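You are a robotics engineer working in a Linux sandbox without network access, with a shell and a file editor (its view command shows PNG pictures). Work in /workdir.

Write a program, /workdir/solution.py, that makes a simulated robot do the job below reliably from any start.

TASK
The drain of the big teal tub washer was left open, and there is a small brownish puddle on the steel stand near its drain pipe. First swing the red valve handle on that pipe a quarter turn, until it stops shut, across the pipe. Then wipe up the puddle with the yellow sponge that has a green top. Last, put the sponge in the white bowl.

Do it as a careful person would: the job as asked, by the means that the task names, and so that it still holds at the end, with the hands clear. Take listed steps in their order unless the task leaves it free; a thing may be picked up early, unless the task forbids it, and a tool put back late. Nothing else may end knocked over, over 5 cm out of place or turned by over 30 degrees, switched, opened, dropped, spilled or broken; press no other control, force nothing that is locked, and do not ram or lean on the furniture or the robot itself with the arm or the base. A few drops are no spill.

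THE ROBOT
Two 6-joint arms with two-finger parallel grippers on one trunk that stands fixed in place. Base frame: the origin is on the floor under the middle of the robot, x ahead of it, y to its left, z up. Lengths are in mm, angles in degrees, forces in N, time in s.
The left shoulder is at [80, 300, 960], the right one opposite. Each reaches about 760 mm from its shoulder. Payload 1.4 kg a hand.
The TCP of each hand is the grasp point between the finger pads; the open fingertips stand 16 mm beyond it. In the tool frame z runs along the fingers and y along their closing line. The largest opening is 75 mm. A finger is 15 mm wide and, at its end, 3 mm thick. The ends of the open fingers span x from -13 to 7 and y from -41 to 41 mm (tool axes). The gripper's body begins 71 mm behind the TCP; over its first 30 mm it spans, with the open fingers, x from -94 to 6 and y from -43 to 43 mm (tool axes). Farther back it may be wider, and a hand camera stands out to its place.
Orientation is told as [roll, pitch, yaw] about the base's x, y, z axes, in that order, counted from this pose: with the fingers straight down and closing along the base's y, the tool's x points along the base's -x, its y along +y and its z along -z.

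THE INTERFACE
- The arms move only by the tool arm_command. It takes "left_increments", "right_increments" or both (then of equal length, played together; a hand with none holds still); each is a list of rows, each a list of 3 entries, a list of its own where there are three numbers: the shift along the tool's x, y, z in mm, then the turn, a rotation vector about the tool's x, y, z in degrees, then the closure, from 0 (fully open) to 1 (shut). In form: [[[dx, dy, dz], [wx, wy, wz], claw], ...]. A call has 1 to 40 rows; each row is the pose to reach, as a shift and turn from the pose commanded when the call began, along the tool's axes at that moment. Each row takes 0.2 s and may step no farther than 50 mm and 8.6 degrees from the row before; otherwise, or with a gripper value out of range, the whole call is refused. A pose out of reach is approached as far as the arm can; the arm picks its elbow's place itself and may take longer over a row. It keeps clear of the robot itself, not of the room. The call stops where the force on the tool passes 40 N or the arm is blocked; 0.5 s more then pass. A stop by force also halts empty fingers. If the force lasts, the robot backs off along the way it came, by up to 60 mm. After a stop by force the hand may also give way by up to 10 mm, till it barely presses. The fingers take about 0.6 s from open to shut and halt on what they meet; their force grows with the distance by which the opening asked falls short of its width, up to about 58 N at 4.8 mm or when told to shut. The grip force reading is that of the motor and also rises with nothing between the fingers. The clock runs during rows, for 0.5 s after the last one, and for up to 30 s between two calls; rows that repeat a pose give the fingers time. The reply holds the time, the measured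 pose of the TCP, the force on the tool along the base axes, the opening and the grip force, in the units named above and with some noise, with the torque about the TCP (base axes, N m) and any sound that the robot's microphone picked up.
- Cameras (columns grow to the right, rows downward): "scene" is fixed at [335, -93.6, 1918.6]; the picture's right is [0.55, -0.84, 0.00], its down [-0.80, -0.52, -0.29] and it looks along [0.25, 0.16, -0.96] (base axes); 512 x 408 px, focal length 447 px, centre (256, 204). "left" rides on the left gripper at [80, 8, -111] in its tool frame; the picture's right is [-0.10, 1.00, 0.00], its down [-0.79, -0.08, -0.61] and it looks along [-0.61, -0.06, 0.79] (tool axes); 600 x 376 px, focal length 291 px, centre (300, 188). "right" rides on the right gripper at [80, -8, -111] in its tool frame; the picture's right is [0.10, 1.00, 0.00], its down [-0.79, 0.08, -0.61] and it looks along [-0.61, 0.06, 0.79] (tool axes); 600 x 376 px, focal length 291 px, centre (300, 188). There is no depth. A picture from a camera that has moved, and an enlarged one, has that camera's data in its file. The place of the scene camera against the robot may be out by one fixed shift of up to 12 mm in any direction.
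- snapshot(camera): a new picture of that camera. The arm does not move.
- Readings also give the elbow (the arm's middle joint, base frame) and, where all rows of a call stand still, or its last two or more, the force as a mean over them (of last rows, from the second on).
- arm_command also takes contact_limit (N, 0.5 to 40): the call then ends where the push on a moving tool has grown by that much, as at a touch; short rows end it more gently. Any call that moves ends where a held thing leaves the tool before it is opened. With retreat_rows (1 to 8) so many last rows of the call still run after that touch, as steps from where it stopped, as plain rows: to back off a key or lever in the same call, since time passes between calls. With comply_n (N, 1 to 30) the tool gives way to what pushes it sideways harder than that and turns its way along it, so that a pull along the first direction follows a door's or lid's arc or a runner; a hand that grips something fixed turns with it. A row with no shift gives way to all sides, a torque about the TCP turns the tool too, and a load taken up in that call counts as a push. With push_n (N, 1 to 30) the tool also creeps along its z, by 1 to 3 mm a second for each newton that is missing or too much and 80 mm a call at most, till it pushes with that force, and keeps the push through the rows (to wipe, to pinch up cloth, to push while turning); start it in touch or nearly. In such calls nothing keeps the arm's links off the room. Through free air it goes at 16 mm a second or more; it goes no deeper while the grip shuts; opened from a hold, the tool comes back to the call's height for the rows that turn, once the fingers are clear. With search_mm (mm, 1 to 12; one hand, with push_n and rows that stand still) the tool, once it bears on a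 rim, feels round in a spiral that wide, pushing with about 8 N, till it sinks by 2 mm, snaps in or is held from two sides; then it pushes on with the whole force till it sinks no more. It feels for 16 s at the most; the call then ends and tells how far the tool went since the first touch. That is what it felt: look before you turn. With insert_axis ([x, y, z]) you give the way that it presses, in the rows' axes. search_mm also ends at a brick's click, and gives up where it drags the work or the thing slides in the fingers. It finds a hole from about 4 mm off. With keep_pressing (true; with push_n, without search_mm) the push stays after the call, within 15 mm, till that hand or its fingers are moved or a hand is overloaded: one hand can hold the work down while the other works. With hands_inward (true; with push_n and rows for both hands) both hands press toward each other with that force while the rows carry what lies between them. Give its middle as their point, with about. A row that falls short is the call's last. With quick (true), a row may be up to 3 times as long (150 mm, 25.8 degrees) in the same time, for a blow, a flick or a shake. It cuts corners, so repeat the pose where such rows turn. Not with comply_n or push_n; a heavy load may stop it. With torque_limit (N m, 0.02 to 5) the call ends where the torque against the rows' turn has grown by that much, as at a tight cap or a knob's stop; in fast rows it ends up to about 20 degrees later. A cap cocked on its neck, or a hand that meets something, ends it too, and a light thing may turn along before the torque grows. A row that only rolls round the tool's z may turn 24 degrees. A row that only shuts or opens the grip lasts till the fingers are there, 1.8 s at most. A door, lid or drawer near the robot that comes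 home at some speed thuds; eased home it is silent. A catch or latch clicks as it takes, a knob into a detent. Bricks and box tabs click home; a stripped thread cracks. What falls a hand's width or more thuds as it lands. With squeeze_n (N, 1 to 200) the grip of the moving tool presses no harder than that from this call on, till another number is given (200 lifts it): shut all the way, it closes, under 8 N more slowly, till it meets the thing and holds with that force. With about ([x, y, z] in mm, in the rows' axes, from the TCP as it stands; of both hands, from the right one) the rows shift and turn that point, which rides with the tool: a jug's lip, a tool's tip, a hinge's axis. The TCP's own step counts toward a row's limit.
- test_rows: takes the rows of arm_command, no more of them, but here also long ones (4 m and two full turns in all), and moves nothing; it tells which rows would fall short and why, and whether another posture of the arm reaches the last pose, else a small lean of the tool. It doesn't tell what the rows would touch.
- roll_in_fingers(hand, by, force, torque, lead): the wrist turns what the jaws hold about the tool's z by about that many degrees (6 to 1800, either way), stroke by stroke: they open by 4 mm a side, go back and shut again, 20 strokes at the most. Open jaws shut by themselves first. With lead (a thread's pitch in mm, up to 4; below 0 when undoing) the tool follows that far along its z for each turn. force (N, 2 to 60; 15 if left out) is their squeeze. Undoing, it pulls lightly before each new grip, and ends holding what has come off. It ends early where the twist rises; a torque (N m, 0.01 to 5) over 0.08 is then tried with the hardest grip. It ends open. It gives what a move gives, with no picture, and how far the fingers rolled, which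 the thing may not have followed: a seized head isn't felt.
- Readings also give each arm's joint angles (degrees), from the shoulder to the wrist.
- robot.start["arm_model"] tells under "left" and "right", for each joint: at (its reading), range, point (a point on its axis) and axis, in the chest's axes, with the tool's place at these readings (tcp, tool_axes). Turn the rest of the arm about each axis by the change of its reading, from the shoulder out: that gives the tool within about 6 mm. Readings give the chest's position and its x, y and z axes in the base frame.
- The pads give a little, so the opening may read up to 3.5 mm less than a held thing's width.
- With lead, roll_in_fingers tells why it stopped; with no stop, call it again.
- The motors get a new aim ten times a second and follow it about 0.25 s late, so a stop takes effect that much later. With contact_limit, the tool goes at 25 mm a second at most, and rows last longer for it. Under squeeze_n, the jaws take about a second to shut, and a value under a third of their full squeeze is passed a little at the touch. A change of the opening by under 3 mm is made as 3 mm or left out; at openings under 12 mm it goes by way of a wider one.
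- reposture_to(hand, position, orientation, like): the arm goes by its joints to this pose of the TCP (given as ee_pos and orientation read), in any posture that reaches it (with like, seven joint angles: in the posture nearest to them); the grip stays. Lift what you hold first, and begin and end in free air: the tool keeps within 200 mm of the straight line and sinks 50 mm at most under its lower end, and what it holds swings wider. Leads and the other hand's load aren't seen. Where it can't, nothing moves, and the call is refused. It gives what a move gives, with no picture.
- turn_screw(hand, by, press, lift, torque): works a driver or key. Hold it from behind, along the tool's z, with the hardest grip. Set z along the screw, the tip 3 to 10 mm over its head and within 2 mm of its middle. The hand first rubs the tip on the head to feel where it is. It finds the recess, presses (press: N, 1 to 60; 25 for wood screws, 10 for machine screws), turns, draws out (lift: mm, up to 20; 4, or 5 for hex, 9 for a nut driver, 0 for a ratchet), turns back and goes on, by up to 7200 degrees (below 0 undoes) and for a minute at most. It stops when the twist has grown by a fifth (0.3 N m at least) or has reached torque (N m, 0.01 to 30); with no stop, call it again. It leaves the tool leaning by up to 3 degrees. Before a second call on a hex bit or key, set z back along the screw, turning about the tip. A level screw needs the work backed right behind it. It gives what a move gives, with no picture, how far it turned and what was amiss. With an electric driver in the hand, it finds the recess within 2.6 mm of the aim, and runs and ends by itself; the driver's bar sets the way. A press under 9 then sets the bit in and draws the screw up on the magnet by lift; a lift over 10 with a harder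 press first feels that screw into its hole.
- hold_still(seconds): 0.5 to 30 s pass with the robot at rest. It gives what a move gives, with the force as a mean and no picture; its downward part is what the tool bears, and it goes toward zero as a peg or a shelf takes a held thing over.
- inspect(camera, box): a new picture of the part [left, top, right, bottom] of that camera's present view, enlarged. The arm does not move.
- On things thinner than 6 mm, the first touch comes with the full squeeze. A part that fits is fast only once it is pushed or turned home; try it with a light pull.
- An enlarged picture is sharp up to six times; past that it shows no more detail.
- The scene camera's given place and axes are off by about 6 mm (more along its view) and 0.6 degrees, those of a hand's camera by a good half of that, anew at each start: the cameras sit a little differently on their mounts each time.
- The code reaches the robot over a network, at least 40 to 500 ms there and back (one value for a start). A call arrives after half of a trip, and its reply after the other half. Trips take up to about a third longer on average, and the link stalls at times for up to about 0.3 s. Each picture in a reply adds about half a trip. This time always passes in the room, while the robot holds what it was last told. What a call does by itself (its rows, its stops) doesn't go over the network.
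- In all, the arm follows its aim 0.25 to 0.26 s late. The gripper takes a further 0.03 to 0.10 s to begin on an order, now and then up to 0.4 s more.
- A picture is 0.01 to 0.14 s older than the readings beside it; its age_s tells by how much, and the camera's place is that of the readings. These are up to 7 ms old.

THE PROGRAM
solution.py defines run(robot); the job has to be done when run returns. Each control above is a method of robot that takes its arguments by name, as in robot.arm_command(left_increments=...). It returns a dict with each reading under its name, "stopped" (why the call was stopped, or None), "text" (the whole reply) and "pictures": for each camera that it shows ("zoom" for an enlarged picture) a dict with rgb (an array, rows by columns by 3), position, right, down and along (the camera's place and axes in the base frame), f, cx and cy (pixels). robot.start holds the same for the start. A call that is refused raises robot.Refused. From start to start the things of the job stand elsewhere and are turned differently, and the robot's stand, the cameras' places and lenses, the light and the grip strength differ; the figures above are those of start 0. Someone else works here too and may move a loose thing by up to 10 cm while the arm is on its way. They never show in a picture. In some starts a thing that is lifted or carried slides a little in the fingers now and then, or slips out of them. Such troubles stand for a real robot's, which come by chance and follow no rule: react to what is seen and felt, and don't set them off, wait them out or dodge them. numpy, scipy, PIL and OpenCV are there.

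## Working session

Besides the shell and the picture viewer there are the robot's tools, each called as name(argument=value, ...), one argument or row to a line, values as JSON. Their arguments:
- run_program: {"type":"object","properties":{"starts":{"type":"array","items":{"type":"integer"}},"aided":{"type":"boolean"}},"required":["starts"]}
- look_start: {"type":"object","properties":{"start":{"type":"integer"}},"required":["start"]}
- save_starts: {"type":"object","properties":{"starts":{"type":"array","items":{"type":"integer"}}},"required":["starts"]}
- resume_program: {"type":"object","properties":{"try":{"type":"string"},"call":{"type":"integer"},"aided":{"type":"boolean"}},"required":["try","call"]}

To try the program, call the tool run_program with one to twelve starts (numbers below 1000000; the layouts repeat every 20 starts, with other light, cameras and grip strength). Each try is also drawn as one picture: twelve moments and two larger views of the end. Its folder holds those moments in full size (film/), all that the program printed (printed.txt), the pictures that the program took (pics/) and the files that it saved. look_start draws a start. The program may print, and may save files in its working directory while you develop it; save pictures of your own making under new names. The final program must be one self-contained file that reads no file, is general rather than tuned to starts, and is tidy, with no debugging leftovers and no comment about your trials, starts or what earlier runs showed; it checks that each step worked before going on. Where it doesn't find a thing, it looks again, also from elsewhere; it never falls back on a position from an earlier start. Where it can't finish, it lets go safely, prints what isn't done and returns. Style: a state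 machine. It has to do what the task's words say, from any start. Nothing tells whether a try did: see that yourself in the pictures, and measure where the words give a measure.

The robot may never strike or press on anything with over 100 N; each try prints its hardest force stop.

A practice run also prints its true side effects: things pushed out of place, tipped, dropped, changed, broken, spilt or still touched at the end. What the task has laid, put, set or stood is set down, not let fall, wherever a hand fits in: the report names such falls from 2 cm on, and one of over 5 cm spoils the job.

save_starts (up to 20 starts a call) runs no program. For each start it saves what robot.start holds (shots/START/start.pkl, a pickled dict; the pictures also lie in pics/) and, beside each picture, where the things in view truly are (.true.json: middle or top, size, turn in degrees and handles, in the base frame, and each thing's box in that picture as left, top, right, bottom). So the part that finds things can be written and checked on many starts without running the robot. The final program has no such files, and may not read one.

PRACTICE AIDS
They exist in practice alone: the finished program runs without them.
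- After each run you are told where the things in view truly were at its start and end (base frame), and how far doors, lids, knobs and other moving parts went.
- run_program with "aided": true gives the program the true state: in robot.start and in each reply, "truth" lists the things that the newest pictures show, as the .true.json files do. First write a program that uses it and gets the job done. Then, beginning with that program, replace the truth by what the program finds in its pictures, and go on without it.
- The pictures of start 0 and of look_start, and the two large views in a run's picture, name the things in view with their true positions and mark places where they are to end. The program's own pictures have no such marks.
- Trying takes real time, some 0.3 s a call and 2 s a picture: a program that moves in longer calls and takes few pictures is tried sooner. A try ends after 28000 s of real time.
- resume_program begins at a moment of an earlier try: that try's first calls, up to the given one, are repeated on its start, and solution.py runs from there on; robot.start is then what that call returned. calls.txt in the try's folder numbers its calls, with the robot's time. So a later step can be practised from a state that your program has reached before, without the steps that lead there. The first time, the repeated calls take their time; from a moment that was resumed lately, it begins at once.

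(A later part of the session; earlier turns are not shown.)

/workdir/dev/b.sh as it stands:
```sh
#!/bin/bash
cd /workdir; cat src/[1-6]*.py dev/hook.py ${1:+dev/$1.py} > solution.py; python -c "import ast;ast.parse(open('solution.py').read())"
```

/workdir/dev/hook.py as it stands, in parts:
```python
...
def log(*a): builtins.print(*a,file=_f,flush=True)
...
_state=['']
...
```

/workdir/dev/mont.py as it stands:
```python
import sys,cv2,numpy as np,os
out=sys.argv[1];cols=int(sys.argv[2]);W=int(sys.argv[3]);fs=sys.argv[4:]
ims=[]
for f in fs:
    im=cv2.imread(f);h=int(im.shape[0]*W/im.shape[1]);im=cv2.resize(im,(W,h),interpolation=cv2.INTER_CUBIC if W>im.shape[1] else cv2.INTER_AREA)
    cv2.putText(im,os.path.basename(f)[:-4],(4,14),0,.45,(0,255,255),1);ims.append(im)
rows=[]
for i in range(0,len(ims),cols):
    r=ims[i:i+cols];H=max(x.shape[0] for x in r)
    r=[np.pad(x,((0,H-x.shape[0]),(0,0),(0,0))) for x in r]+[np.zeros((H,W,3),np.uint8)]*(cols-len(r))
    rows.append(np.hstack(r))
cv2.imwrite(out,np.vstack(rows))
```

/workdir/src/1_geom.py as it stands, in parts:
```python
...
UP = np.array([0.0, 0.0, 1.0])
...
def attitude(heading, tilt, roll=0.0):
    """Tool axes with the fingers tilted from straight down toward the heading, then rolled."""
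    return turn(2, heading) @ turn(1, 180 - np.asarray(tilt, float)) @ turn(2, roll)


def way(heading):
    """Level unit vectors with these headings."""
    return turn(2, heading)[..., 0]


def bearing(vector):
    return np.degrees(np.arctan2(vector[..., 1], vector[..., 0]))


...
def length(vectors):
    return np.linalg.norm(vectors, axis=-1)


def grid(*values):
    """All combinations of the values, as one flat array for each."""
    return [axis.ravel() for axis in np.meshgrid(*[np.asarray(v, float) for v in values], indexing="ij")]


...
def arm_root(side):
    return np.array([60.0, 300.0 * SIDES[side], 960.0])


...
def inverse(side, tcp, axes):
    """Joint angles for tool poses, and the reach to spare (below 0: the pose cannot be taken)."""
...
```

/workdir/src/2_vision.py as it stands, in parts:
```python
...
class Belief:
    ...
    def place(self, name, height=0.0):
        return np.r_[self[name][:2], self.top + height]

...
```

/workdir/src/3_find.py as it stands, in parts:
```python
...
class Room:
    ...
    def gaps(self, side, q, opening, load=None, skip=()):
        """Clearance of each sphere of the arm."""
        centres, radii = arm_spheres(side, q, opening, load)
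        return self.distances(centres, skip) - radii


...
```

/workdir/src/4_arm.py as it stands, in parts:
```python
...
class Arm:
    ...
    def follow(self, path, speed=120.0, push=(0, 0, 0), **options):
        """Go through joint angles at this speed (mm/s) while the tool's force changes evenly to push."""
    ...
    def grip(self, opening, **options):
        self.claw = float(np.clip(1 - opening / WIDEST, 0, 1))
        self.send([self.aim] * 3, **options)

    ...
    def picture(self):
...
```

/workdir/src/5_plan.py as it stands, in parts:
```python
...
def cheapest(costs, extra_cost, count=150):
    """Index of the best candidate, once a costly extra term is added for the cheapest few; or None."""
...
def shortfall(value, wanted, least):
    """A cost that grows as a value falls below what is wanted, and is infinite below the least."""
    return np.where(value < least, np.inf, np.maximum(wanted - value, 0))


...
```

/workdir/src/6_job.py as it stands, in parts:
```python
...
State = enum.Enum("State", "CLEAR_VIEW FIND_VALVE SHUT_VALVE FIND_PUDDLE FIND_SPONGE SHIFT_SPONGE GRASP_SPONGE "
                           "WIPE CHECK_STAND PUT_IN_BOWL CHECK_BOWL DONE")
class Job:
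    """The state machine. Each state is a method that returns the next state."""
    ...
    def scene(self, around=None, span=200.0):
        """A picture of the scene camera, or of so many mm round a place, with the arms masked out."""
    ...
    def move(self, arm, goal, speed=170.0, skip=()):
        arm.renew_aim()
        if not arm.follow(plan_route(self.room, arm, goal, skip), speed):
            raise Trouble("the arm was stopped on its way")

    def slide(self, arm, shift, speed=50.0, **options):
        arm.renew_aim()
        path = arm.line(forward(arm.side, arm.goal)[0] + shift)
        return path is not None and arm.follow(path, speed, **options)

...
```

```bash
cd /workdir; cat runs/010_start10/log.txt | cut -c1-200
```

```text
== CLEAR_VIEW t 0.0
   l t4 [392.4 299.2 976.8] h-4 t9 miss [ 0.3 -0.7  1.8] F [-1.  0. -2.] w75.1/0 sp [648. 167. 878.] -7 top 894.0
   l t6 [ 309.1  417.8 1030.6] h26 t46 miss [-0.9  0.2  4.7] F [ 0. -2.  0.] w75.1/0 sp [648. 167. 878.] -7 top 894.0
   r t10 [ 395.8 -297.1  978.1] h4 t10 miss [0.3 0.5 3.1] F [-3.  1. -4.] w75.1/0 sp [648. 167. 878.] -7 top 894.0
   r t13 [ 309.9 -416.5 1030.1] h-25 t46 miss [-0.9 -0.6  4.2] F [3. 1. 3.] w75.1/0 sp [648. 167. 878.] -7 top 894.0
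== FIND_VALVE t 12.6
   pic 1 find_valve_scene
   pic 2 find_valve_scene
   obs 2 red True [0.5 0.3] [ 615.5 -123.8    0.3] top 863.8
   pic 3 find_valve_scene
   obs 3 green True [0.2 0.2] [651.9 171.7 173.1] top 865.1
   pic 4 find_valve_scene
   pic 5 find_valve_scene
   obs 5 brown True [0.1 0. ] [584.8  13.2] top 865.2
   r t18 [ 510.  -204.7 1087. ] h38 t40 miss [ 0.8  0.7 -1. ] F [-5. -0. -4.] w75.1/0 v 90.0 pos -141
   pic 6 find_valve_right
   r t22 [ 530.8 -119.9 1049.5] h-3 t35 miss [ 0.7 -0.4 -0.6] F [-6. -4. -4.] w75.1/0 v 90.0 pos -180
   pic 7 find_valve_right
   r t24 [ 567.5 -138.1  997.5] h18 t35 miss [ 0.7  0.6 -3.4] F [2. 2. 2.] w75.1/0 v 90.0 pos -161
   pic 8 find_valve_right
   obs 6 red True [0.2 1.5] [ 615.2 -127.2    0.3] top 863.0
   obs 6 brown False [ 3.3 16.8] [583.8   9.2] top 863.0
   obs 7 red True [0.2 0.8] [ 616.3 -127.     0.4] top 863.1
   obs 7 brown False None [584.8   9.4] top 863.1
   obs 8 red True [0.2 0.2] [ 617.1 -125.9    0.4] top 862.9
   obs 8 brown True [0.3 1.3] [586.   15.4] top 863.5
== SHUT_VALVE t 24.1
   plan_swing 0.2s 
   r t26 [ 569.4 -129.9 1002.7] h20 t36 miss [ 0.   0.4 -4.7] F [-6. -2. -2.] w35.9/0 v 90.0 pos -167
   r t28 [ 628.5 -120.2  952.3] h-2 t44 miss [ 0.3 -0.1 -0.5] F [-2. -1. -1.] w35.9/0 v 90.0 pos 5
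   pic 9 shut_valve_right
   obs 9 red True [0.4 6.3] [ 616.6 -120.6    0.2] top 861.6
   plan_swing 0.1s 
   r t30 [ 644.2 -119.5  925.1] h-2 t44 miss [-0.   1.   1.5] F [-8. -4. -2.] w35.9/0 v 90.0 pos 4
   r t32 [ 644.6 -122.6  925. ] h-2 t44 miss [ 0.4 -2.1  1.4] F [-4. -2. -1.] w12.9/0 v 90.0 pos -2
   r t39 [ 630.4 -146.1  923.5] h3 t48 miss [11.5  2.4 -0.8] F [16.  5.  1.] w18.5/35 v 29.2 pos -59
   r t40 [ 628.5 -147.3  923.5] h3 t48 miss [12.8  1.4 -0.9] F [11.  5. -0.] w18.9/37 v 25.2 pos -63
   r t41 [ 627.  -148.3  924.2] h3 t48 miss [14.5  0.2 -0.2] F [10.  4. -7.] w19.2/40 v 21.6 pos -66
   r t42 [ 624.4 -148.3  924.4] h3 t49 miss [15.1 -0.3 -0. ] F [14.  4. -6.] w20.0/54 v 17.3 pos -71
   r t43 [ 622.7 -148.8  925. ] h3 t49 miss [16.4 -1.7  0.5] F [11.  4. -7.] w20.0/53 v 14.0 pos -75
   r t44 [ 619.7 -149.5  925.2] h2 t49 miss [16.4 -3.7  0.7] F [11.  4. -8.] w20.4/54 v 8.8 pos -81
   r t46 [ 620.  -149.1  924.2] h2 t50 miss [ 0.3  0.4 -1. ] F [-6. -3.  0.] w19.2/52 v 8.6 pos -80
   r t47 [ 620.9 -149.1  925.4] h2 t50 miss [1.3 0.4 0.1] F [-2. -1.  0.] w36.3/0 v 8.6 pos -78
   r t50 [ 598.8 -149.2  953.3] h1 t50 miss [0.7 0.5 2.5] F [ 5.  1. -1.] w36.3/0 v 8.6 pos -118
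   r t51 [ 588.3 -149.9  989. ] h2 t50 miss [1.6 0.1 3.5] F [ 3. -0. -1.] w36.3/0 v 8.6 pos -130
   r t53 [ 587.6 -149.7  988.4] h1 t50 miss [0.9 0.3 2.9] F [-1.  0. -2.] w75.1/0 v 8.6 pos -131
   r t57 [ 557.3 -139.9 1013.5] h18 t35 miss [ 0.7  0.1 -0.2] F [-6. -2. -3.] w75.1/0 v 8.6 pos -160
   pic 10 shut_valve_right
   obs 10 red True [0.1 0.3] [ 616.5 -120.5  278.7] top 861.7
== SHUT_VALVE t 57.0
   plan_swing 0.1s 
   r t59 [ 557.2 -139.2 1013.7] h18 t35 miss [ 0.5  0.7 -0.2] F [-3. -1. -1.] w35.9/0 v 8.6 pos -161
   r t65 [ 609.1 -138.8  952.5] h-42 t36 miss [-1.  -0.4 -1. ] F [2. 0. 1.] w35.9/0 v 8.6 pos -108
   pic 11 shut_valve_right
   obs 11 red True [0.3 4.7] [ 612.5 -119.8  278.9] top 861.6
   plan_swing 0.1s 
   r t68 [ 616.4 -146.7  924.3] h-42 t36 miss [-0.2  0.4  0.2] F [11.  6.  2.] w35.9/0 v 8.6 pos -79
   r t69 [ 616.1 -146.8  924.1] h-42 t36 miss [-0.4  0.4  0.1] F [-3. -0.  0.] w16.6/22 v 8.6 pos -80
   r t70 [ 616.1 -147.1  923.9] h-39 t36 miss [ 0.5  0.2 -0.2] F [2. 1. 0.] w16.6/23 v 8.6 pos -80
   r t71 [ 616.  -146.8  923.8] h-36 t37 miss [ 1.3  0.6 -0.3] F [10.  4.  2.] w17.0/27 v 8.4 pos -80
   r t72 [ 615.6 -147.1  924.4] h-34 t37 miss [2.  0.5 0.3] F [9. 4. 0.] w17.0/28 v 7.9 pos -81
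   r t73 [ 615.7 -147.1  924.1] h-31 t37 miss [ 3.1  0.4 -0.1] F [ 2.  2. -1.] w17.0/29 v 7.4 pos -81
   r t74 [ 615.1 -147.5  924.3] h-29 t37 miss [3.4 0.1 0.1] F [ 8.  4. -0.] w17.4/29 v 6.8 pos -82
   r t75 [ 614.5 -147.2  924.3] h-26 t38 miss [3.8 0.4 0.1] F [14.  5.  2.] w17.4/30 v 5.8 pos -83
   r t76 [ 614.1 -146.6  925. ] h-23 t38 miss [4.4 0.9 0.7] F [13.  5.  0.] w17.8/31 v 5.1 pos -84
   r t77 [ 613.9 -146.5  925.4] h-20 t38 miss [5.2 0.9 1.2] F [13.  6. -1.] w17.8/32 v 4.4 pos -84
   r t78 [ 613.6 -147.2  924.6] h-18 t38 miss [5.8 0.1 0.3] F [ 8.  3. -1.] w17.8/32 v 3.6 pos -85
   r t78 [ 613.  -146.3  925. ] h-15 t38 miss [6.3 0.9 0.7] F [9. 5. 0.] w18.1/32 v 2.9 pos -86
   r t79 [ 612.7 -146.6  925.7] h-13 t39 miss [6.9 0.4 1.3] F [10.  4. -1.] w18.1/33 v 2.0 pos -87
   r t80 [ 612.2 -147.2  925.5] h-10 t39 miss [ 7.3 -0.3  1. ] F [10.  4. -0.] w18.1/34 v 1.2 pos -88
   r t81 [ 611.2 -146.4  925.4] h-8 t39 miss [7.3 0.2 0.9] F [ 9.  4. -0.] w18.1/34 v 0.4 pos -90
   r t82 [ 611.2 -146.6  926.1] h-6 t39 miss [ 8.3 -0.3  1.6] F [10.  3. -0.] w18.5/35 v -0.0 pos -89
   r t83 [ 611.4 -147.   926.3] h-4 t39 miss [ 9.4 -0.9  1.7] F [10.  5.  0.] w18.5/36 v -0.0 pos -89
   r t84 [ 611.4 -146.8  926. ] h-2 t40 miss [10.3 -1.1  1.5] F [7. 3. 0.] w18.9/38 v -0.0 pos -89
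   r t85 [ 610.8 -146.7  926.9] h1 t40 miss [10.7 -1.3  2.3] F [10.  4. -3.] w19.2/39 v -0.0 pos -90
   r t86 [ 610.8 -146.2  927.8] h3 t40 miss [11.5 -1.2  3.2] F [16.  4. -3.] w19.2/40 v -0.0 pos -90
   r t87 [ 610.4 -144.4  925.3] h2 t40 miss [-0.4  1.9 -2.5] F [-9. -3. -1.] w18.9/37 v -0.0 pos -91
   !! right None ["right hand out of reach, approached as far as the arm can: row 1 (row 1: the arm can't take that pose from this posture; short by 0.0 mm and 3.0 degrees)"]
   r t89 [ 609.6 -145.6  925.5] h2 t40 miss [0. 0. 0.] F [-1. -0. -1.] w36.3/0 v -0.0 pos -93
   r t91 [ 591.  -145.7  956.1] h2 t40 miss [0.7 0.5 1.6] F [ 7.  1. -0.] w36.3/0 v -0.0 pos -126
   r t93 [ 581.2 -147.2  994.1] h2 t40 miss [ 0.5 -0.7  3.1] F [-2. -2. -3.] w36.3/0 v -0.0 pos -135
   r t94 [ 581.9 -147.7  994.5] h2 t40 miss [ 1.2 -1.2  3.5] F [ 3. -1. -0.] w75.1/0 v -0.0 pos -134
   r t99 [ 553.8 -139.1 1013.7] h18 t35 miss [ 1.3  0.3 -0. ] F [ 0. -0.  2.] w75.1/0 v -0.0 pos -160
   pic 12 shut_valve_right
   obs 12 red True [0.1 0.3] [ 612.3 -119.9  269.9] top 861.7
== FIND_SPONGE t 98.7
   r t102 [ 306.  -424.4 1030.3] h-27 t46 miss [-0.2  1.   4.4] F [3. 0. 4.] w75.1/0 sp [648. 167. 878.] -7 top 894.0
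   l t106 [ 546.   237.1 1048.8] h-32 t35 miss [-0.8 -1.   0.1] F [0. 1. 1.] w75.1/0 sp [648. 167. 878.] -7 top 894.0
   pic 13 find_sponge_left
   l t108 [574.2 169.8 982.6] h3 t35 miss [-0.1 -0.5 -0.6] F [-0.  0.  1.] w75.1/0 sp [648. 167. 878.] -7 top 894.0
   pic 14 find_sponge_left
   obs 13 green True [0.2 3.5] [650.4 172.  172.8] top 860.7
   obs 13 red True [0.1 2.5] [ 612.8 -120.3  270. ] top 861.6
   obs 13 brown True [0.7 0.9] [582.   16.3] top 861.9
   obs 14 green True [ 0.3 21.8] [657.1 161.2 172.4] top 863.8
   obs 14 red False None [ 617.6 -132.1  270.2] top 863.8
   obs 14 brown True [0.3 0.4] [588.8   3. ] top 863.5
== GRASP_SPONGE t 107.7
   plan_grasp 0.0s (np.float64(42.0), np.float64(0.0))
   l t110 [657.9 161.2 934. ] h-7 t42 miss [0.3 0.9 2.5] F [-1.  0.  1.] w75.1/0 sp [648. 167. 878.] -7 top 894.0
   pic 15 grasp_sponge_left
   obs 15 green True [0.4 3.8] [659.5 159.5 172.3] top 860.5
   plan_grasp 0.0s (np.float64(42.0), np.float64(0.0))
   l t112 [659.3 159.5 912.5] h-8 t42 miss [-0.2 -0.  -1. ] F [ 4. -0.  2.] w75.1/0 sp [648. 167. 878.] -7 top 894.0
   l t113 [659.3 159.7 883. ] h-8 t42 miss [-0.2  0.2 -0.5] F [-9.  2.  0.] w75.1/0 sp [648. 167. 878.] -7 top 894.0
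   pic 16 grasp_sponge_left
   l t119 [664.1 159.1 887.7] h-8 t43 miss [ 4.6 -0.4  4.2] F [-6.  2.  2.] w20.4/22 sp [653. 166. 881.] -11 top 899.0
   l t120 [659.4 159.7 911.6] h-8 t42 miss [-0.1  0.1 -1.9] F [-5. -0. -2.] w20.0/22 sp [648. 167. 902.] -8 top 922.0
   pic 17 grasp_sponge_left
== WIPE t 120.2
   plan_stroke 0.0s 
   l t124 [563.2  15.3 901.3] h-30 t42 miss [-0.7 -1.3 -0.2] F [ 7. -4.  1.] w20.0/21 sp [555.  23. 890.] -33 top 911.0
   l t125 [566.   13.5 890.1] h-30 t43 miss [ 2.  -3.1  6.6] F [-7.  4.  2.] w20.0/21 sp [558.  21. 882.] -33 top 902.0
   l t126 [565.   14.5 885.9] h-30 t43 miss [ 1.  -2.1  2.4] F [ 2. -2.  7.] w20.4/22 sp [558.  21. 880.] -33 top 899.0
   l t129 [609.5 -13.3 885.6] h-30 t41 miss [-6.8 -0.5  2.1] F [-10.   5.   4.] w20.4/23 sp [601.  -3. 880.] -33 top 899.0
   l t133 [570.2  11.  887.8] h-30 t44 miss [ 6.2 -5.6  4.3] F [ 8. -4.  3.] w20.0/22 sp [564.  17. 881.] -33 top 900.0
   l t134 [569.4  11.1 891.9] h-30 t44 miss [ 5.4 -5.5  8.4] F [ 9. -4.  0.] w20.0/21 sp [563.  18. 883.] -33 top 903.0
   l t135 [562.8  15.1 899.7] h-30 t41 miss [-1.2 -1.5 -1.8] F [-0.  0. -2.] w20.0/20 sp [555.  22. 889.] -33 top 910.0
   pic 18 wipe_scene
   plan_stroke 0.0s 
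   l t137 [551.3  -4.8 901.6] h-32 t42 miss [-1.1 -0.6  0.1] F [-0.  0. -1.] w19.2/23 sp [544.   3. 891.] -31 top 912.0
   l t138 [554.4  -7.6 891.9] h-32 t43 miss [ 2.1 -3.4  8.4] F [0. 1. 3.] w19.2/23 sp [548.   0. 882.] -32 top 903.0
   l t139 [553.5  -6.6 888.3] h-32 t43 miss [ 1.1 -2.4  4.8] F [ 2. -2.  6.] w19.2/23 sp [547.   0. 881.] -32 top 900.0
   l t142 [597.9 -35.1 885.9] h-32 t41 miss [-5.5  0.5  2.4] F [-11.   6.   6.] w19.2/24 sp [591. -26. 880.] -35 top 899.0
   l t146 [559.1 -10.  888.8] h-32 t44 miss [ 6.7 -5.9  5.3] F [11. -5.  3.] w19.2/24 sp [554.  -4. 881.] -31 top 901.0
   l t147 [558.7  -9.9 892.2] h-32 t44 miss [ 6.3 -5.7  8.7] F [ 6. -4.  0.] w19.2/22 sp [552.  -3. 883.] -32 top 903.0
   l t148 [551.4  -5.4 899.6] h-32 t42 miss [-0.9 -1.2 -1.9] F [ 0.  1. -2.] w18.9/22 sp [544.   2. 888.] -31 top 909.0
   pic 19 wipe_scene
   plan_stroke 0.0s 
   l t150 [576.9  37.4 903.2] h-27 t42 miss [1.2 0.2 1.7] F [-0. -1. -1.] w18.9/22 sp [568.  43. 892.] -31 top 914.0
   l t151 [579.5  35.8 892.1] h-27 t43 miss [ 3.9 -1.5  8.6] F [ 0. -1.  3.] w19.2/22 sp [571.  42. 882.] -31 top 903.0
   l t152 [579.   36.4 886.7] h-27 t43 miss [ 3.4 -0.9  3.2] F [-6.  2.  4.] w19.2/24 sp [571.  42. 881.] -31 top 900.0
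   l t156 [624.4  12.1 886. ] h-27 t41 miss [-4.7  2.   2.5] F [-5.  3.  7.] w19.2/24 sp [615.  19. 880.] -31 top 899.0
   l t159 [583.9  34.7 889.2] h-27 t44 miss [ 8.2 -2.6  5.7] F [ 8. -3.  3.] w19.2/23 sp [576.  39. 881.] -30 top 901.0
   l t160 [583.1  34.2 891.9] h-28 t44 miss [ 7.4 -3.1  8.4] F [ 0.  0. -0.] w19.2/23 sp [575.  40. 883.] -31 top 903.0
   l t161 [575.5  38.3 899.7] h-28 t42 miss [-0.2  1.  -1.8] F [ 0. -0. -3.] w18.9/23 sp [566.  44. 889.] -31 top 910.0
   pic 20 wipe_scene
== PUT_IN_BOWL t 161.3
   plan_release 0.7s 
   l t169 [643.1 408.8 949.1] h10 t35 miss [-2.1  2.3 -6.2] F [4. 1. 1.] w4.4/23 sp [622. 400. 924.] 16 top 966.0
   pic 21 put_in_bowl_scene
   l t172 [660.1 412.3 912.9] h10 t38 miss [ 3.8  3.9 12.5] F [4. 1. 4.] w4.4/23 sp [642. 404. 895.] 8 top 926.0
   l t173 [659.5 411.6 910.1] h11 t38 miss [3.3 3.2 9.6] F [-9.  0. -0.] w4.1/23 sp [642. 404. 893.] 7 top 923.0
   l t174 [658.8 410.6 909.2] h11 t39 miss [2.5 2.2 8.7] F [-2. -0.  2.] w4.1/23 sp [642. 403. 893.] 7 top 922.0
   l t175 [657.7 411.  907.1] h12 t40 miss [1.4 2.6 6.6] F [6. 2. 4.] w4.1/24 sp [642. 404. 892.] 8 top 920.0
   pic 22 put_in_bowl_left
   l t177 [661.7 406.3 909.6] h11 t41 miss [ 5.4 -2.1  9.1] F [4. 2. 3.] w74.0/0 sp [646. 382. 894.] 0 top 926.0
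   l t180 [653.2 405.3 965.9] h11 t40 miss [ 0.3  0.6 -5.8] F [-1.  0. -1.] w74.7/0 sp [645. 394. 897.] -4 top 926.0
   l t184 [ 219.4  526.6 1030.9] h55 t46 miss [0.2 0.9 5. ] F [ 1. -1.  1.] w74.7/0 sp [645. 394. 897.] -4 top 926.0
   pic 23 put_in_bowl_scene
   pic 24 put_in_bowl_scene
```

```bash
cd /workdir; R=runs/010_start10; python dev/mont.py /tmp/m.png 3 520 $R/d05* $R/d15* $R/d16* $R/d17* $R/d18* $R/d20* $R/d21* $R/d22* $R/d24*
```

```text
(no output)
```

View /tmp/m.png

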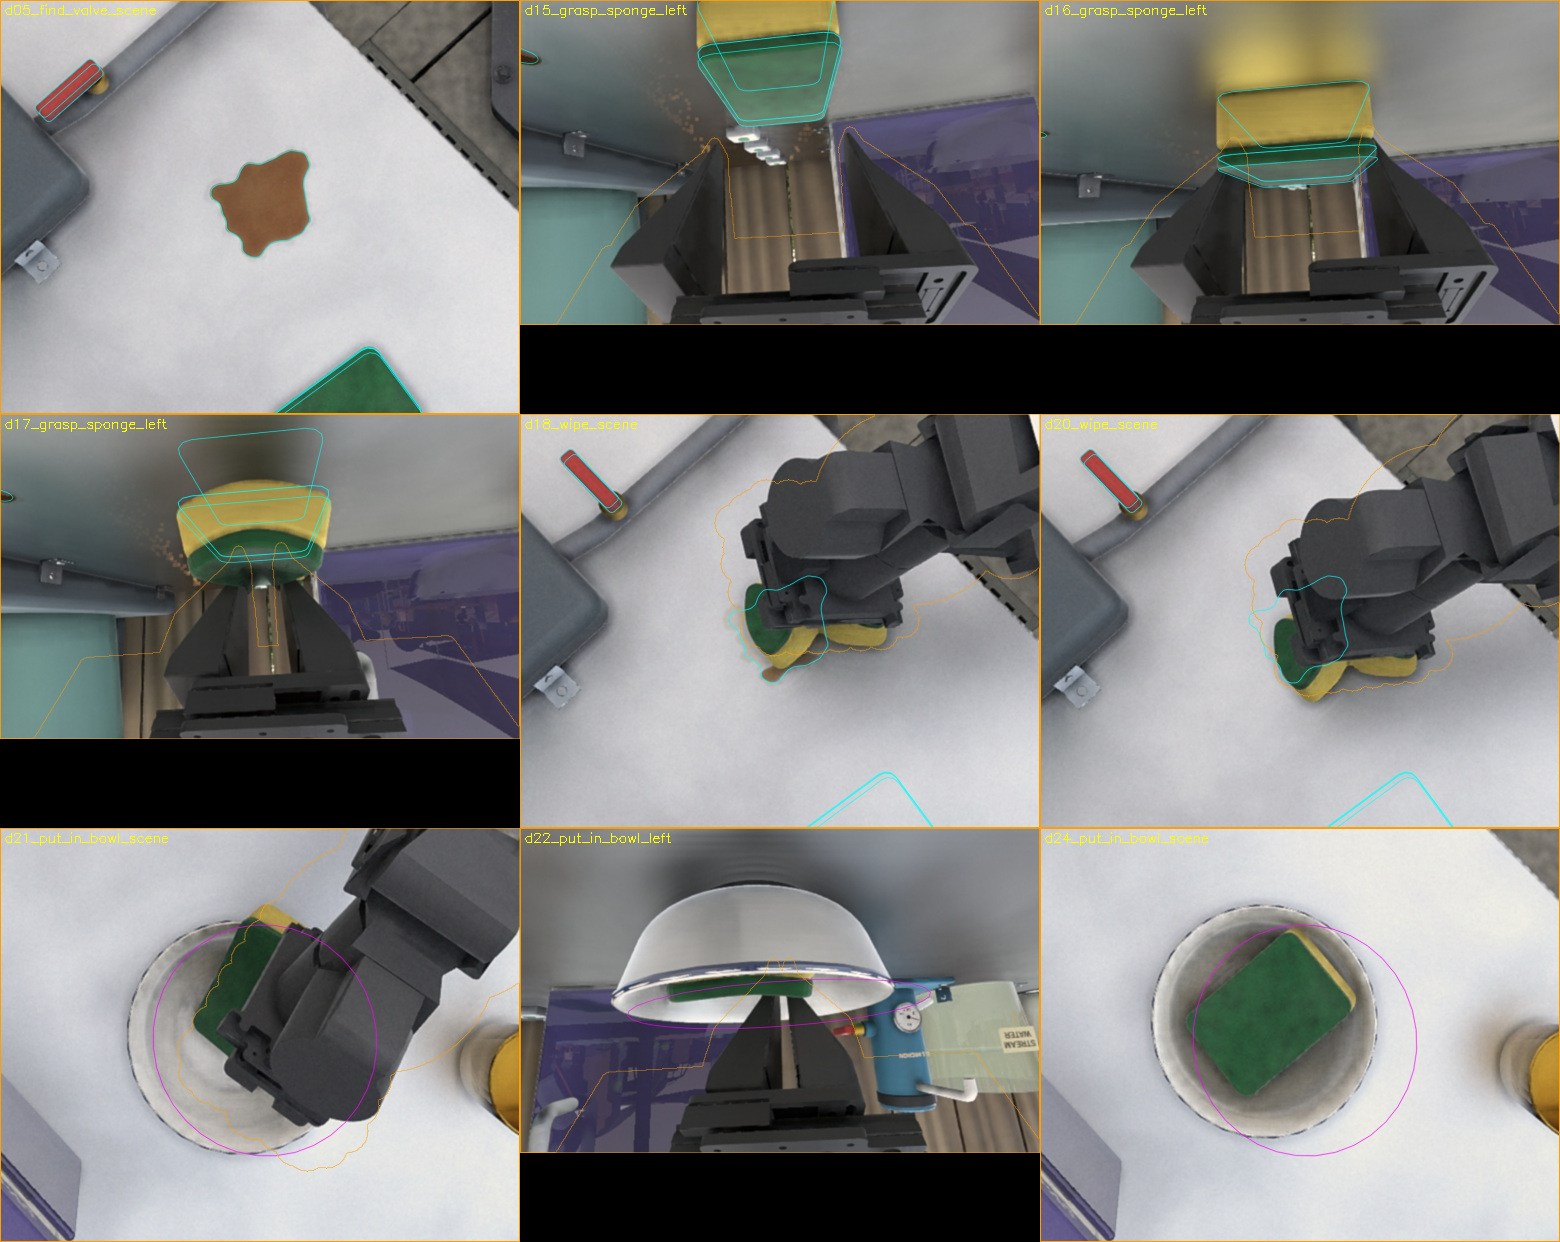

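```bash
cd /workdir; cat > dev/e9.py <<'E'
Job.shut_valve=lambda self:State.FIND_SPONGE
_study=Job.study
Job.study=lambda self,arm,p,c,an:_study(self,arm,p,c,an) if c!=['red'] else 0
def exp(self):
    arm,room,B=self.arm,self.room,self.belief;side=arm.side;c=B.place('sponge',30);b=bearing(c-arm_root(side));r=length((c-arm_root(side))[:2]);_state[0]='exp'
    def pose(p,R,tip):
        q,sp=inverse(side,p-R@tip,R);log('spare',sp,'gap',room.gaps(side,q,arm.opening,skip=['sponge']).min());return q
    if r<635:
        tip=np.array([7,0,16.]);arm.grip(50);R=attitude(b-28,50)
        self.move(arm,pose(c+25*UP,R,tip));arm.follow(pose(c,R,tip),40)
        for f in(1,2,3):arm.follow(pose(c,R,tip),push=-f*UP)
        arm.picture()
        for k in np.linspace(0,1,5)[1:]:arm.follow(pose(c-50*k*way(b),attitude(b-28+60*k,50),tip),50,push=-3*UP)
        arm.picture();arm.follow(arm.goal);self.slide(arm,40*UP);arm.picture()
    elif r<700:
        tip=np.array([7,0,16.]);R=attitude(B['sponge'][2]-90,54)
        self.move(arm,pose(c+25*UP,R,tip));arm.follow(pose(c,R,tip),40)
        for f in(2,4,6):arm.follow(pose(c,R,tip),push=-f*UP)
        arm.picture();arm.grip(0,squeeze_n=15);arm.picture();arm.follow(arm.q);self.slide(arm,30*UP);arm.picture();self.scene(c,250)
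    else:
        tip=np.array([1,0,16.]);arm.grip(0);p=c-25*way(B['sponge'][2]+180)
        h,t,ro=grid(b+np.arange(-20,41,5),np.arange(50,80,2),[-100,-90,-75,-60,60,75,90,100]);R=attitude(h,t,ro);q,sp=inverse(side,p-R@tip,R)
        i=cheapest(t+shortfall(sp,10,6),lambda i:3*shortfall(room.gaps(side,q[i],0,skip=['sponge']).min(),12,3),500);R=R[i];log(h[i],t[i],ro[i])
        self.move(arm,q[i]-[0,2.5,0,0,0,0]);arm.follow(pose(p,R,tip),40)
        for f in(1,2,3):arm.follow(pose(p,R,tip),push=-f*UP)
        arm.picture()
        for k in np.linspace(0,1,5)[1:]:arm.follow(pose(p-100*k*way(b+55),R,tip),50,push=-3*UP)
        arm.picture();arm.follow(arm.goal);self.slide(arm,40*UP);arm.picture()
    return State.DONE
Job.grasp_sponge=exp
Job.park=lambda self,arm:None
E
dev/b.sh e9
```

```text
(no output)
```

run_program(
  starts=[7,9,5],
  aided=true,
)

```text
start 7: the program ran to its end; ended at 35 s after 30 calls; force stops 0; side effects: sponge was laid on the spill, not wiped over it; picture: runs/011_start7/film.png
truly, at the start (base frame, mm): washer drain valve middle [623.0, -180.0, 919.0], turned to 90.0 degrees (shut 0.0, open 90.0); sponge middle [643.0, 79.0, 878.0]; enamel bowl middle [645.0, 278.0, 890.0], turned 86.0 degrees; steel beaker middle [540.0, 500.0, 912.0], turned -180.0 degrees; steriliser door middle [784.0, 245.0, 987.0], turned to 0.0 degrees (shut 0.0, open 105.0); blue flannel middle [583.0, -672.0, 865.0], its own corners [[483.0, -568.0, 865.0], [477.0, -765.0, 865.0], [676.0, -772.0, 865.0], [681.0, -575.0, 865.0]], 100% lying open
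truly, at the end (base frame, mm): washer drain valve middle [623.0, -180.0, 919.0], turned to 90.0 degrees (shut 0.0, open 90.0); sponge middle [601.0, 95.0, 878.0]; enamel bowl middle [645.0, 278.0, 890.0], turned 86.0 degrees; washing tablet middle [780.0, 50.0, 869.0], turned -90.0 degrees; steriliser door middle [784.0, 245.0, 987.0], turned to 0.0 degrees (shut 0.0, open 105.0); washing tablet middle [840.0, 50.0, 869.0], turned -90.0 degrees; washing tablet middle [900.0, 50.0, 869.0], turned -90.0 degrees; steriliser key middle [840.0, 190.0, 1134.0], slid to -0.0 (shut 0.0, open 3.0); washing tablet middle [960.0, 50.0, 869.0], turned -90.0 degrees; blue flannel middle [583.0, -672.0, 865.0], its own corners [[483.0, -568.0, 865.0], [477.0, -765.0, 865.0], [676.0, -772.0, 865.0], [681.0, -575.0, 865.0]], 100% lying open; steel beaker middle [540.0, 500.0, 912.0], turned -180.0 degrees
truly, parts that move: washer drain valve turns from 0 (shut) to 90 (open) degrees: 90 at the start, 90 to 90 on the way, 90 at the end; steriliser door turns from 0 (shut) to 105 (open) degrees: 0 at the start, 0 to 0 on the way, 0 at the end; steriliser key slides from 0 (shut) to 3 (open) mm: -0 at the start, -0 to -0 on the way, -0 at the end

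start 9: the program ran to its end; ended at 46 s after 27 calls; force stops 0; side effects: sponge was laid on the spill, not wiped over it; picture: runs/011_start9/film.png
truly, at the start (base frame, mm): washer drain valve middle [623.0, -130.0, 919.0], turned to 90.0 degrees (shut 0.0, open 90.0); sponge middle [680.0, 110.0, 878.0]; enamel bowl middle [628.0, 364.0, 890.0], turned 162.0 degrees; steel beaker middle [540.0, 550.0, 912.0], turned -180.0 degrees; blue flannel middle [583.0, -622.0, 865.0], its own corners [[483.0, -518.0, 865.0], [477.0, -715.0, 865.0], [676.0, -722.0, 865.0], [681.0, -525.0, 865.0]], 100% lying open; steriliser door middle [784.0, 295.0, 987.0], turned to 0.0 degrees (shut 0.0, open 105.0); steel beaker middle [540.0, 680.0, 912.0], turned -90.0 degrees; washing tablet middle [780.0, 100.0, 869.0], turned -90.0 degrees
truly, at the end (base frame, mm): washer drain valve middle [623.0, -130.0, 919.0], turned to 90.0 degrees (shut 0.0, open 90.0); sponge middle [680.0, 110.0, 878.0]; enamel bowl middle [628.0, 364.0, 890.0], turned 162.0 degrees; washing tablet middle [780.0, 100.0, 869.0], turned -90.0 degrees; washing tablet middle [840.0, 100.0, 869.0], turned -90.0 degrees; steriliser door middle [784.0, 295.0, 987.0], turned to 0.0 degrees (shut 0.0, open 105.0); washing tablet middle [900.0, 100.0, 869.0], turned -90.0 degrees; washing tablet middle [960.0, 100.0, 869.0], turned -90.0 degrees; steriliser key middle [840.0, 240.0, 1134.0], slid to -0.0 (shut 0.0, open 3.0); blue flannel middle [583.0, -622.0, 865.0], its own corners [[483.0, -518.0, 865.0], [477.0, -715.0, 865.0], [676.0, -722.0, 865.0], [681.0, -525.0, 865.0]], 100% lying open; washer lid middle [827.0, -250.0, 1139.0], turned to -0.0 degrees (shut 0.0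, open 92.0)
truly, parts that move: washer drain valve turns from 0 (shut) to 90 (open) degrees: 90 at the start, 90 to 90 on the way, 90 at the end; steriliser door turns from 0 (shut) to 105 (open) degrees: 0 at the start, 0 to 0 on the way, 0 at the end; steriliser key slides from 0 (shut) to 3 (open) mm: -0 at the start, -0 to -0 on the way, -0 at the end; washer lid turns from 0 (shut) to 92 (open) degrees: -0 at the start, -0 to -0 on the way, -0 at the end

start 5: the program ran to its end; ended at 43 s after 30 calls; force stops 0; side effects: bowl was pushed out of place; sponge was laid on the spill, not wiped over it; picture: runs/011_start5/film.png
truly, at the start (base frame, mm): washer drain valve middle [723.0, -130.0, 919.0], turned to 90.0 degrees (shut 0.0, open 90.0); sponge middle [788.0, 101.0, 878.0]; enamel bowl middle [635.0, 188.0, 890.0], turned 104.0 degrees; steel beaker middle [640.0, 550.0, 912.0], turned -180.0 degrees; blue flannel middle [683.0, -622.0, 865.0], its own corners [[583.0, -518.0, 865.0], [577.0, -715.0, 865.0], [776.0, -722.0, 865.0], [781.0, -525.0, 865.0]], 100% lying open
truly, at the end (base frame, mm): washer drain valve middle [723.0, -130.0, 919.0], turned to 90.0 degrees (shut 0.0, open 90.0); sponge middle [684.0, 83.0, 878.0]; enamel bowl middle [584.0, 160.0, 890.0], turned 115.0 degrees; washing tablet middle [880.0, 100.0, 869.0], turned -90.0 degrees; washing tablet middle [940.0, 100.0, 869.0], turned -90.0 degrees; steriliser door middle [884.0, 295.0, 987.0], turned to 0.0 degrees (shut 0.0, open 105.0); washing tablet middle [1000.0, 100.0, 869.0], turned -90.0 degrees; washing tablet middle [1060.0, 100.0, 869.0], turned -90.0 degrees; washer lid middle [927.0, -250.0, 1139.0], turned to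 -0.0 degrees (shut 0.0, open 92.0)
truly, parts that move: washer drain valve turns from 0 (shut) to 90 (open) degrees: 90 at the start, 90 to 90 on the way, 90 at the end; steriliser door turns from 0 (shut) to 105 (open) degrees: 0 at the start, 0 to 0 on the way, 0 at the end; washer lid turns from 0 (shut) to 92 (open) degrees: -0 at the start, -0 to -0 on the way, -0 at the end
```

```bash
cd /workdir; for s in 7 9 5; do sed -n '/== FIND_SPONGE/,$p' runs/011_start$s/log.txt | cut -c1-200; done
```

```text
== FIND_SPONGE t 12.3
   l t17 [ 547.2  162.6 1037.6] h-41 t40 miss [ 1.2 -0.9 -0.5] F [-6.  1. -4.] w75.0/0 sp [643.  79. 878.] 73 top 894.0
   pic 6 find_sponge_left
   l t18 [564.7  82.1 975.5] h-6 t40 miss [-0.2 -1.6 -1.3] F [-3.  2.  0.] w75.0/0 sp [643.  79. 878.] 73 top 894.0
   pic 7 find_sponge_left
   obs 6 green True [0.4 2.9] [642.8  77.2  72.5] top 861.4
   obs 6 red True [0.2 2.2] [ 608.6 -181.   359.8] top 862.1
   obs 6 brown True [0.5 1.6] [577.5 -44. ] top 860.9
   obs 7 green True [0.3 2. ] [645.3  73.6  72.7] top 860.3
   obs 7 red True [0.3 1.6] [ 610.6 -185.   360. ] top 858.7
   obs 7 brown True [0.4 0.5] [581.1 -47.9] top 858.6
   l t20 [566.3  76.2 973.3] h-6 t40 miss [-0.3 -2.  -3. ] F [-4.  2.  0.] w49.9/0 sp [643.  79. 878.] 73 top 894.0
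spare 24.892012089724176 gap 51.99531656738628
   l t23 [642.8  79.6 930. ] h-49 t50 miss [2.5 1.3 0.8] F [-14.   2.  -2.] w49.9/0 sp [643.  79. 878.] 73 top 894.0
spare 32.57976578584447 gap 29.999999999999886
   l t24 [641.9  78.8 903.2] h-49 t50 miss [ 1.6  0.5 -1. ] F [-2. -0.  2.] w49.9/0 sp [644.  79. 878.] 73 top 894.0
spare 32.57976578584447 gap 29.999999999999886
   l t25 [642.8  78.3 900.7] h-49 t50 miss [ 2.5 -0.  -3.5] F [ 7. -1.  3.] w49.9/0 sp [644.  79. 878.] 72 top 895.0
spare 32.57976578584447 gap 29.999999999999886
   l t26 [641.7  78.9 900.1] h-49 t50 miss [ 1.4  0.6 -4.1] F [ 4. -1.  2.] w49.9/0 sp [644.  79. 878.] 73 top 894.0
spare 32.57976578584447 gap 29.999999999999886
   l t27 [641.2  80.  897.4] h-49 t50 miss [ 0.8  1.7 -6.9] F [ 0. -0.  4.] w49.9/0 sp [644.  79. 878.] 73 top 894.0
   pic 8 exp_left
spare 60.17239733928051 gap 30.000000000000114
   l t28 [628.1  82.  902. ] h-34 t50 miss [ 0.8  0.7 -2.2] F [ 7. -2.  2.] w49.9/0 sp [634.  85. 878.] 88 top 895.0
spare 76.34034933855202 gap 29.999999999999886
   l t30 [616.5  86.1 902.9] h-19 t50 miss [ 1.8  2.1 -1.3] F [10. -3.  3.] w49.9/0 sp [623.  89. 878.] -77 top 895.0
spare 80.8592775172529 gap 29.99999999999966
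   l t31 [603.8  87.1 902.4] h-4 t50 miss [ 1.1  0.5 -1.8] F [ 6. -1.  1.] w49.9/0 sp [612.  92. 878.] -62 top 895.0
spare 73.63440608475167 gap 30.000000000000114
   l t32 [591.8  89.5 901.3] h11 t50 miss [ 0.6  0.5 -2.9] F [-3.  4.  1.] w49.9/0 sp [601.  95. 878.] -48 top 895.0
   pic 9 exp_left
   l t33 [593.6  88.6 904. ] h11 t50 miss [ 2.4 -0.5 -0.3] F [-3.  3. -1.] w49.9/0 sp [601.  95. 878.] -46 top 894.0
   l t35 [591.2  88.7 945. ] h11 t50 miss [ 0.1 -0.4  0.8] F [-0.  1. -3.] w49.9/0 sp [601.  95. 878.] -47 top 894.0
   pic 10 exp_left
== FIND_SPONGE t 14.2
   l t22 [ 572.2  175.3 1038.3] h-26 t40 miss [-0.6 -1.5 -0.6] F [-8.  1. -4.] w74.9/0 sp [680. 110. 878.] 84 top 894.0
   pic 6 find_sponge_left
   l t25 [600.9 117.7 969.1] h-1 t45 miss [-1.3 -1.5 -0.9] F [ 1. -0.  2.] w74.9/0 sp [680. 110. 878.] 84 top 894.0
   pic 7 find_sponge_left
   obs 6 green True [0.1 2.9] [687.4 115.3  84.2] top 863.0
   obs 6 red True [0.2 0.6] [ 618.8 -122.   360.5] top 863.6
   obs 6 brown False None [588.4  15. ] top 863.6
   obs 7 green True [0.4 1.9] [687.5 116.7  84.3] top 864.9
   obs 7 red True [0.1 0. ] [ 618.  -122.7  360.6] top 864.6
   obs 7 brown True [0.7 0.3] [587.2  13.2] top 865.0
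spare 32.06778292397303 gap 53.881129988027965
   l t27 [679.6 116.3 934.7] h-6 t54 miss [ 0.9 -0.3 -0.4] F [-10.   3.  -1.] w74.9/0 sp [680. 110. 878.] 84 top 894.0
spare 39.36505821925948 gap 28.881129988027965
   l t29 [678.4 116.1 909. ] h-6 t54 miss [-0.3 -0.5 -1.1] F [-7.  2.  0.] w74.9/0 sp [680. 110. 878.] 84 top 894.0
spare 39.36505821925948 gap 28.881129988027965
   l t30 [678.  116.4 904.9] h-6 t54 miss [-0.8 -0.2 -5.2] F [-2. -1.  3.] w74.9/0 sp [680. 110. 878.] 84 top 894.0
spare 39.36505821925948 gap 28.881129988027965
   l t32 [677.5 116.5 902.4] h-6 t53 miss [-1.2 -0.1 -7.7] F [ 1. -0.  5.] w74.9/0 sp [680. 110. 878.] 84 top 894.0
spare 39.36505821925948 gap 28.881129988027965
   l t33 [676.5 115.8 898.2] h-6 t53 miss [ -2.2  -0.8 -11.9] F [ 4. -2.  6.] w74.9/0 sp [680. 110. 878.] 84 top 894.0
   pic 8 exp_left
   l t40 [677.4 115.7 896.8] h-6 t53 miss [ -1.3  -0.9 -13.3] F [ 2. -1.  5.] w0.0/10 sp [679. 110. 878.] 84 top 895.0
   pic 9 exp_left
   l t42 [682.2 113.  903.5] h-7 t54 miss [ 4.8 -2.7  6.7] F [-12.   4.  -0.] w0.0/11 sp [681. 110. 878.] 84 top 895.0
   !! left stopped in row 4 (left hand): the held thing left the tool; the commanded pose is now the measured one []
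   l t44 [679.3 115.2 925. ] h-6 t53 miss [0. 0. 0.] F [-0.  1. -0.] w0.0/10 sp [680. 110. 878.] 84 top 894.0
   pic 10 exp_left
   pic 11 exp_scene
== FIND_SPONGE t 13.8
   l t20 [ 641.7  168.5 1014.1] h-25 t50 miss [ 1.2 -1.9  3.5] F [-8.  1. -3.] w75.0/0 sp [788. 101. 878.] -11 top 894.0
   pic 6 find_sponge_left
   l t23 [646.3 101.5 970.8] h-0 t55 miss [-1.3 -1.  -1.8] F [ 7. -3.  2.] w75.0/0 sp [788. 101. 878.] -11 top 894.0
   pic 7 find_sponge_left
   obs 6 green True [0.3 0.6] [786.3  99.4 170.4] top 861.1
   obs 6 red True [0.2 1.8] [ 711.3 -127.6    0.3] top 860.3
   obs 6 brown False None [680.6   7.9] top 860.3
   obs 7 green False [ 3.7 27.9] [785.8 101.5 170.3] top 860.3
   obs 7 red True [0.2 4. ] [ 706.  -122.7    0. ] top 858.9
   obs 7 brown True [0.2 0.3] [674.   11.3] top 859.5
   l t26 [643.6 110.5 960.5] h-0 t53 miss [-1.9 -0.7 -3.2] F [-3.  3.  0.] w0.0/38 sp [788. 101. 878.] -11 top 894.0
-0.16919692340603731 64.0 60.0
   l t29 [745.4 104.4 934.5] h-1 t67 miss [ 2.3 -3.   7.8] F [ 5. -2.  3.] w0.0/39 sp [788. 101. 878.] -11 top 894.0
spare 9.859683184160986 gap 12.959316923411144
   l t30 [742.8 105.7 902.2] h-0 t65 miss [ 1.6 -2.6  5.3] F [-8.  4.  0.] w0.0/38 sp [788. 101. 878.] -11 top 894.0
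spare 9.859683184160986 gap 12.959316923411144
   l t31 [742.7 107.1 898.7] h-0 t65 miss [ 1.5 -1.2  1.8] F [ 2. -1.  1.] w0.0/39 sp [788. 101. 878.] -11 top 894.0
spare 9.859683184160986 gap 12.959316923411144
   l t32 [742.3 106.9 894.7] h-0 t64 miss [ 1.2 -1.4 -2.2] F [-12.   5.   2.] w0.0/38 sp [788. 101. 878.] -11 top 895.0
spare 9.859683184160986 gap 12.959316923411144
   l t33 [741.  107.7 892. ] h-0 t64 miss [-0.2 -0.6 -4.9] F [-13.   4.   3.] w0.0/38 sp [787. 101. 879.] -11 top 897.0
   pic 8 exp_left
spare 20.458994616924258 gap 5.917122553886671
   l t35 [723.4  99.  893.6] h1 t63 miss [ 1.4  6.7 -3.3] F [13. -5.  1.] w0.0/38 sp [773.  99. 895.] -8 top 935.0
spare 30.115694405279896 gap -16.80906380146064
   l t37 [694.9  81.5 872.2] h1 t60 miss [ -7.9   5.2 -24.7] F [13. -7. -2.] w0.0/38 sp [705.  95. 909.] 12 top 955.0
spare 38.77384121746189 gap 1.3818259519023854
   l t38 [674.5  65.1 870. ] h1 t60 miss [ -9.1   4.9 -26.9] F [ 8. -4. -2.] w0.0/39 sp [699.  87. 902.] 12 top 941.0
spare 46.37773847111191 gap 23.642581337552542
   l t39 [656.5  48.8 870.5] h0 t60 miss [ -7.9   4.6 -26.4] F [ 8. -4. -0.] w0.0/38 sp [693.  83. 894.] 16 top 925.0
   pic 9 exp_left
   l t41 [663.5  45.6 892.1] h0 t63 miss [-0.9  1.4 -4.9] F [-1.  2.  0.] w0.0/38 sp [700.  83. 900.] 18 top 937.0
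   l t43 [665.1  44.5 937.2] h-0 t64 miss [0.7 0.3 0.3] F [ 0.  1. -3.] w0.0/39 sp [684.  83. 878.] 14 top 894.0
   pic 10 exp_left
```

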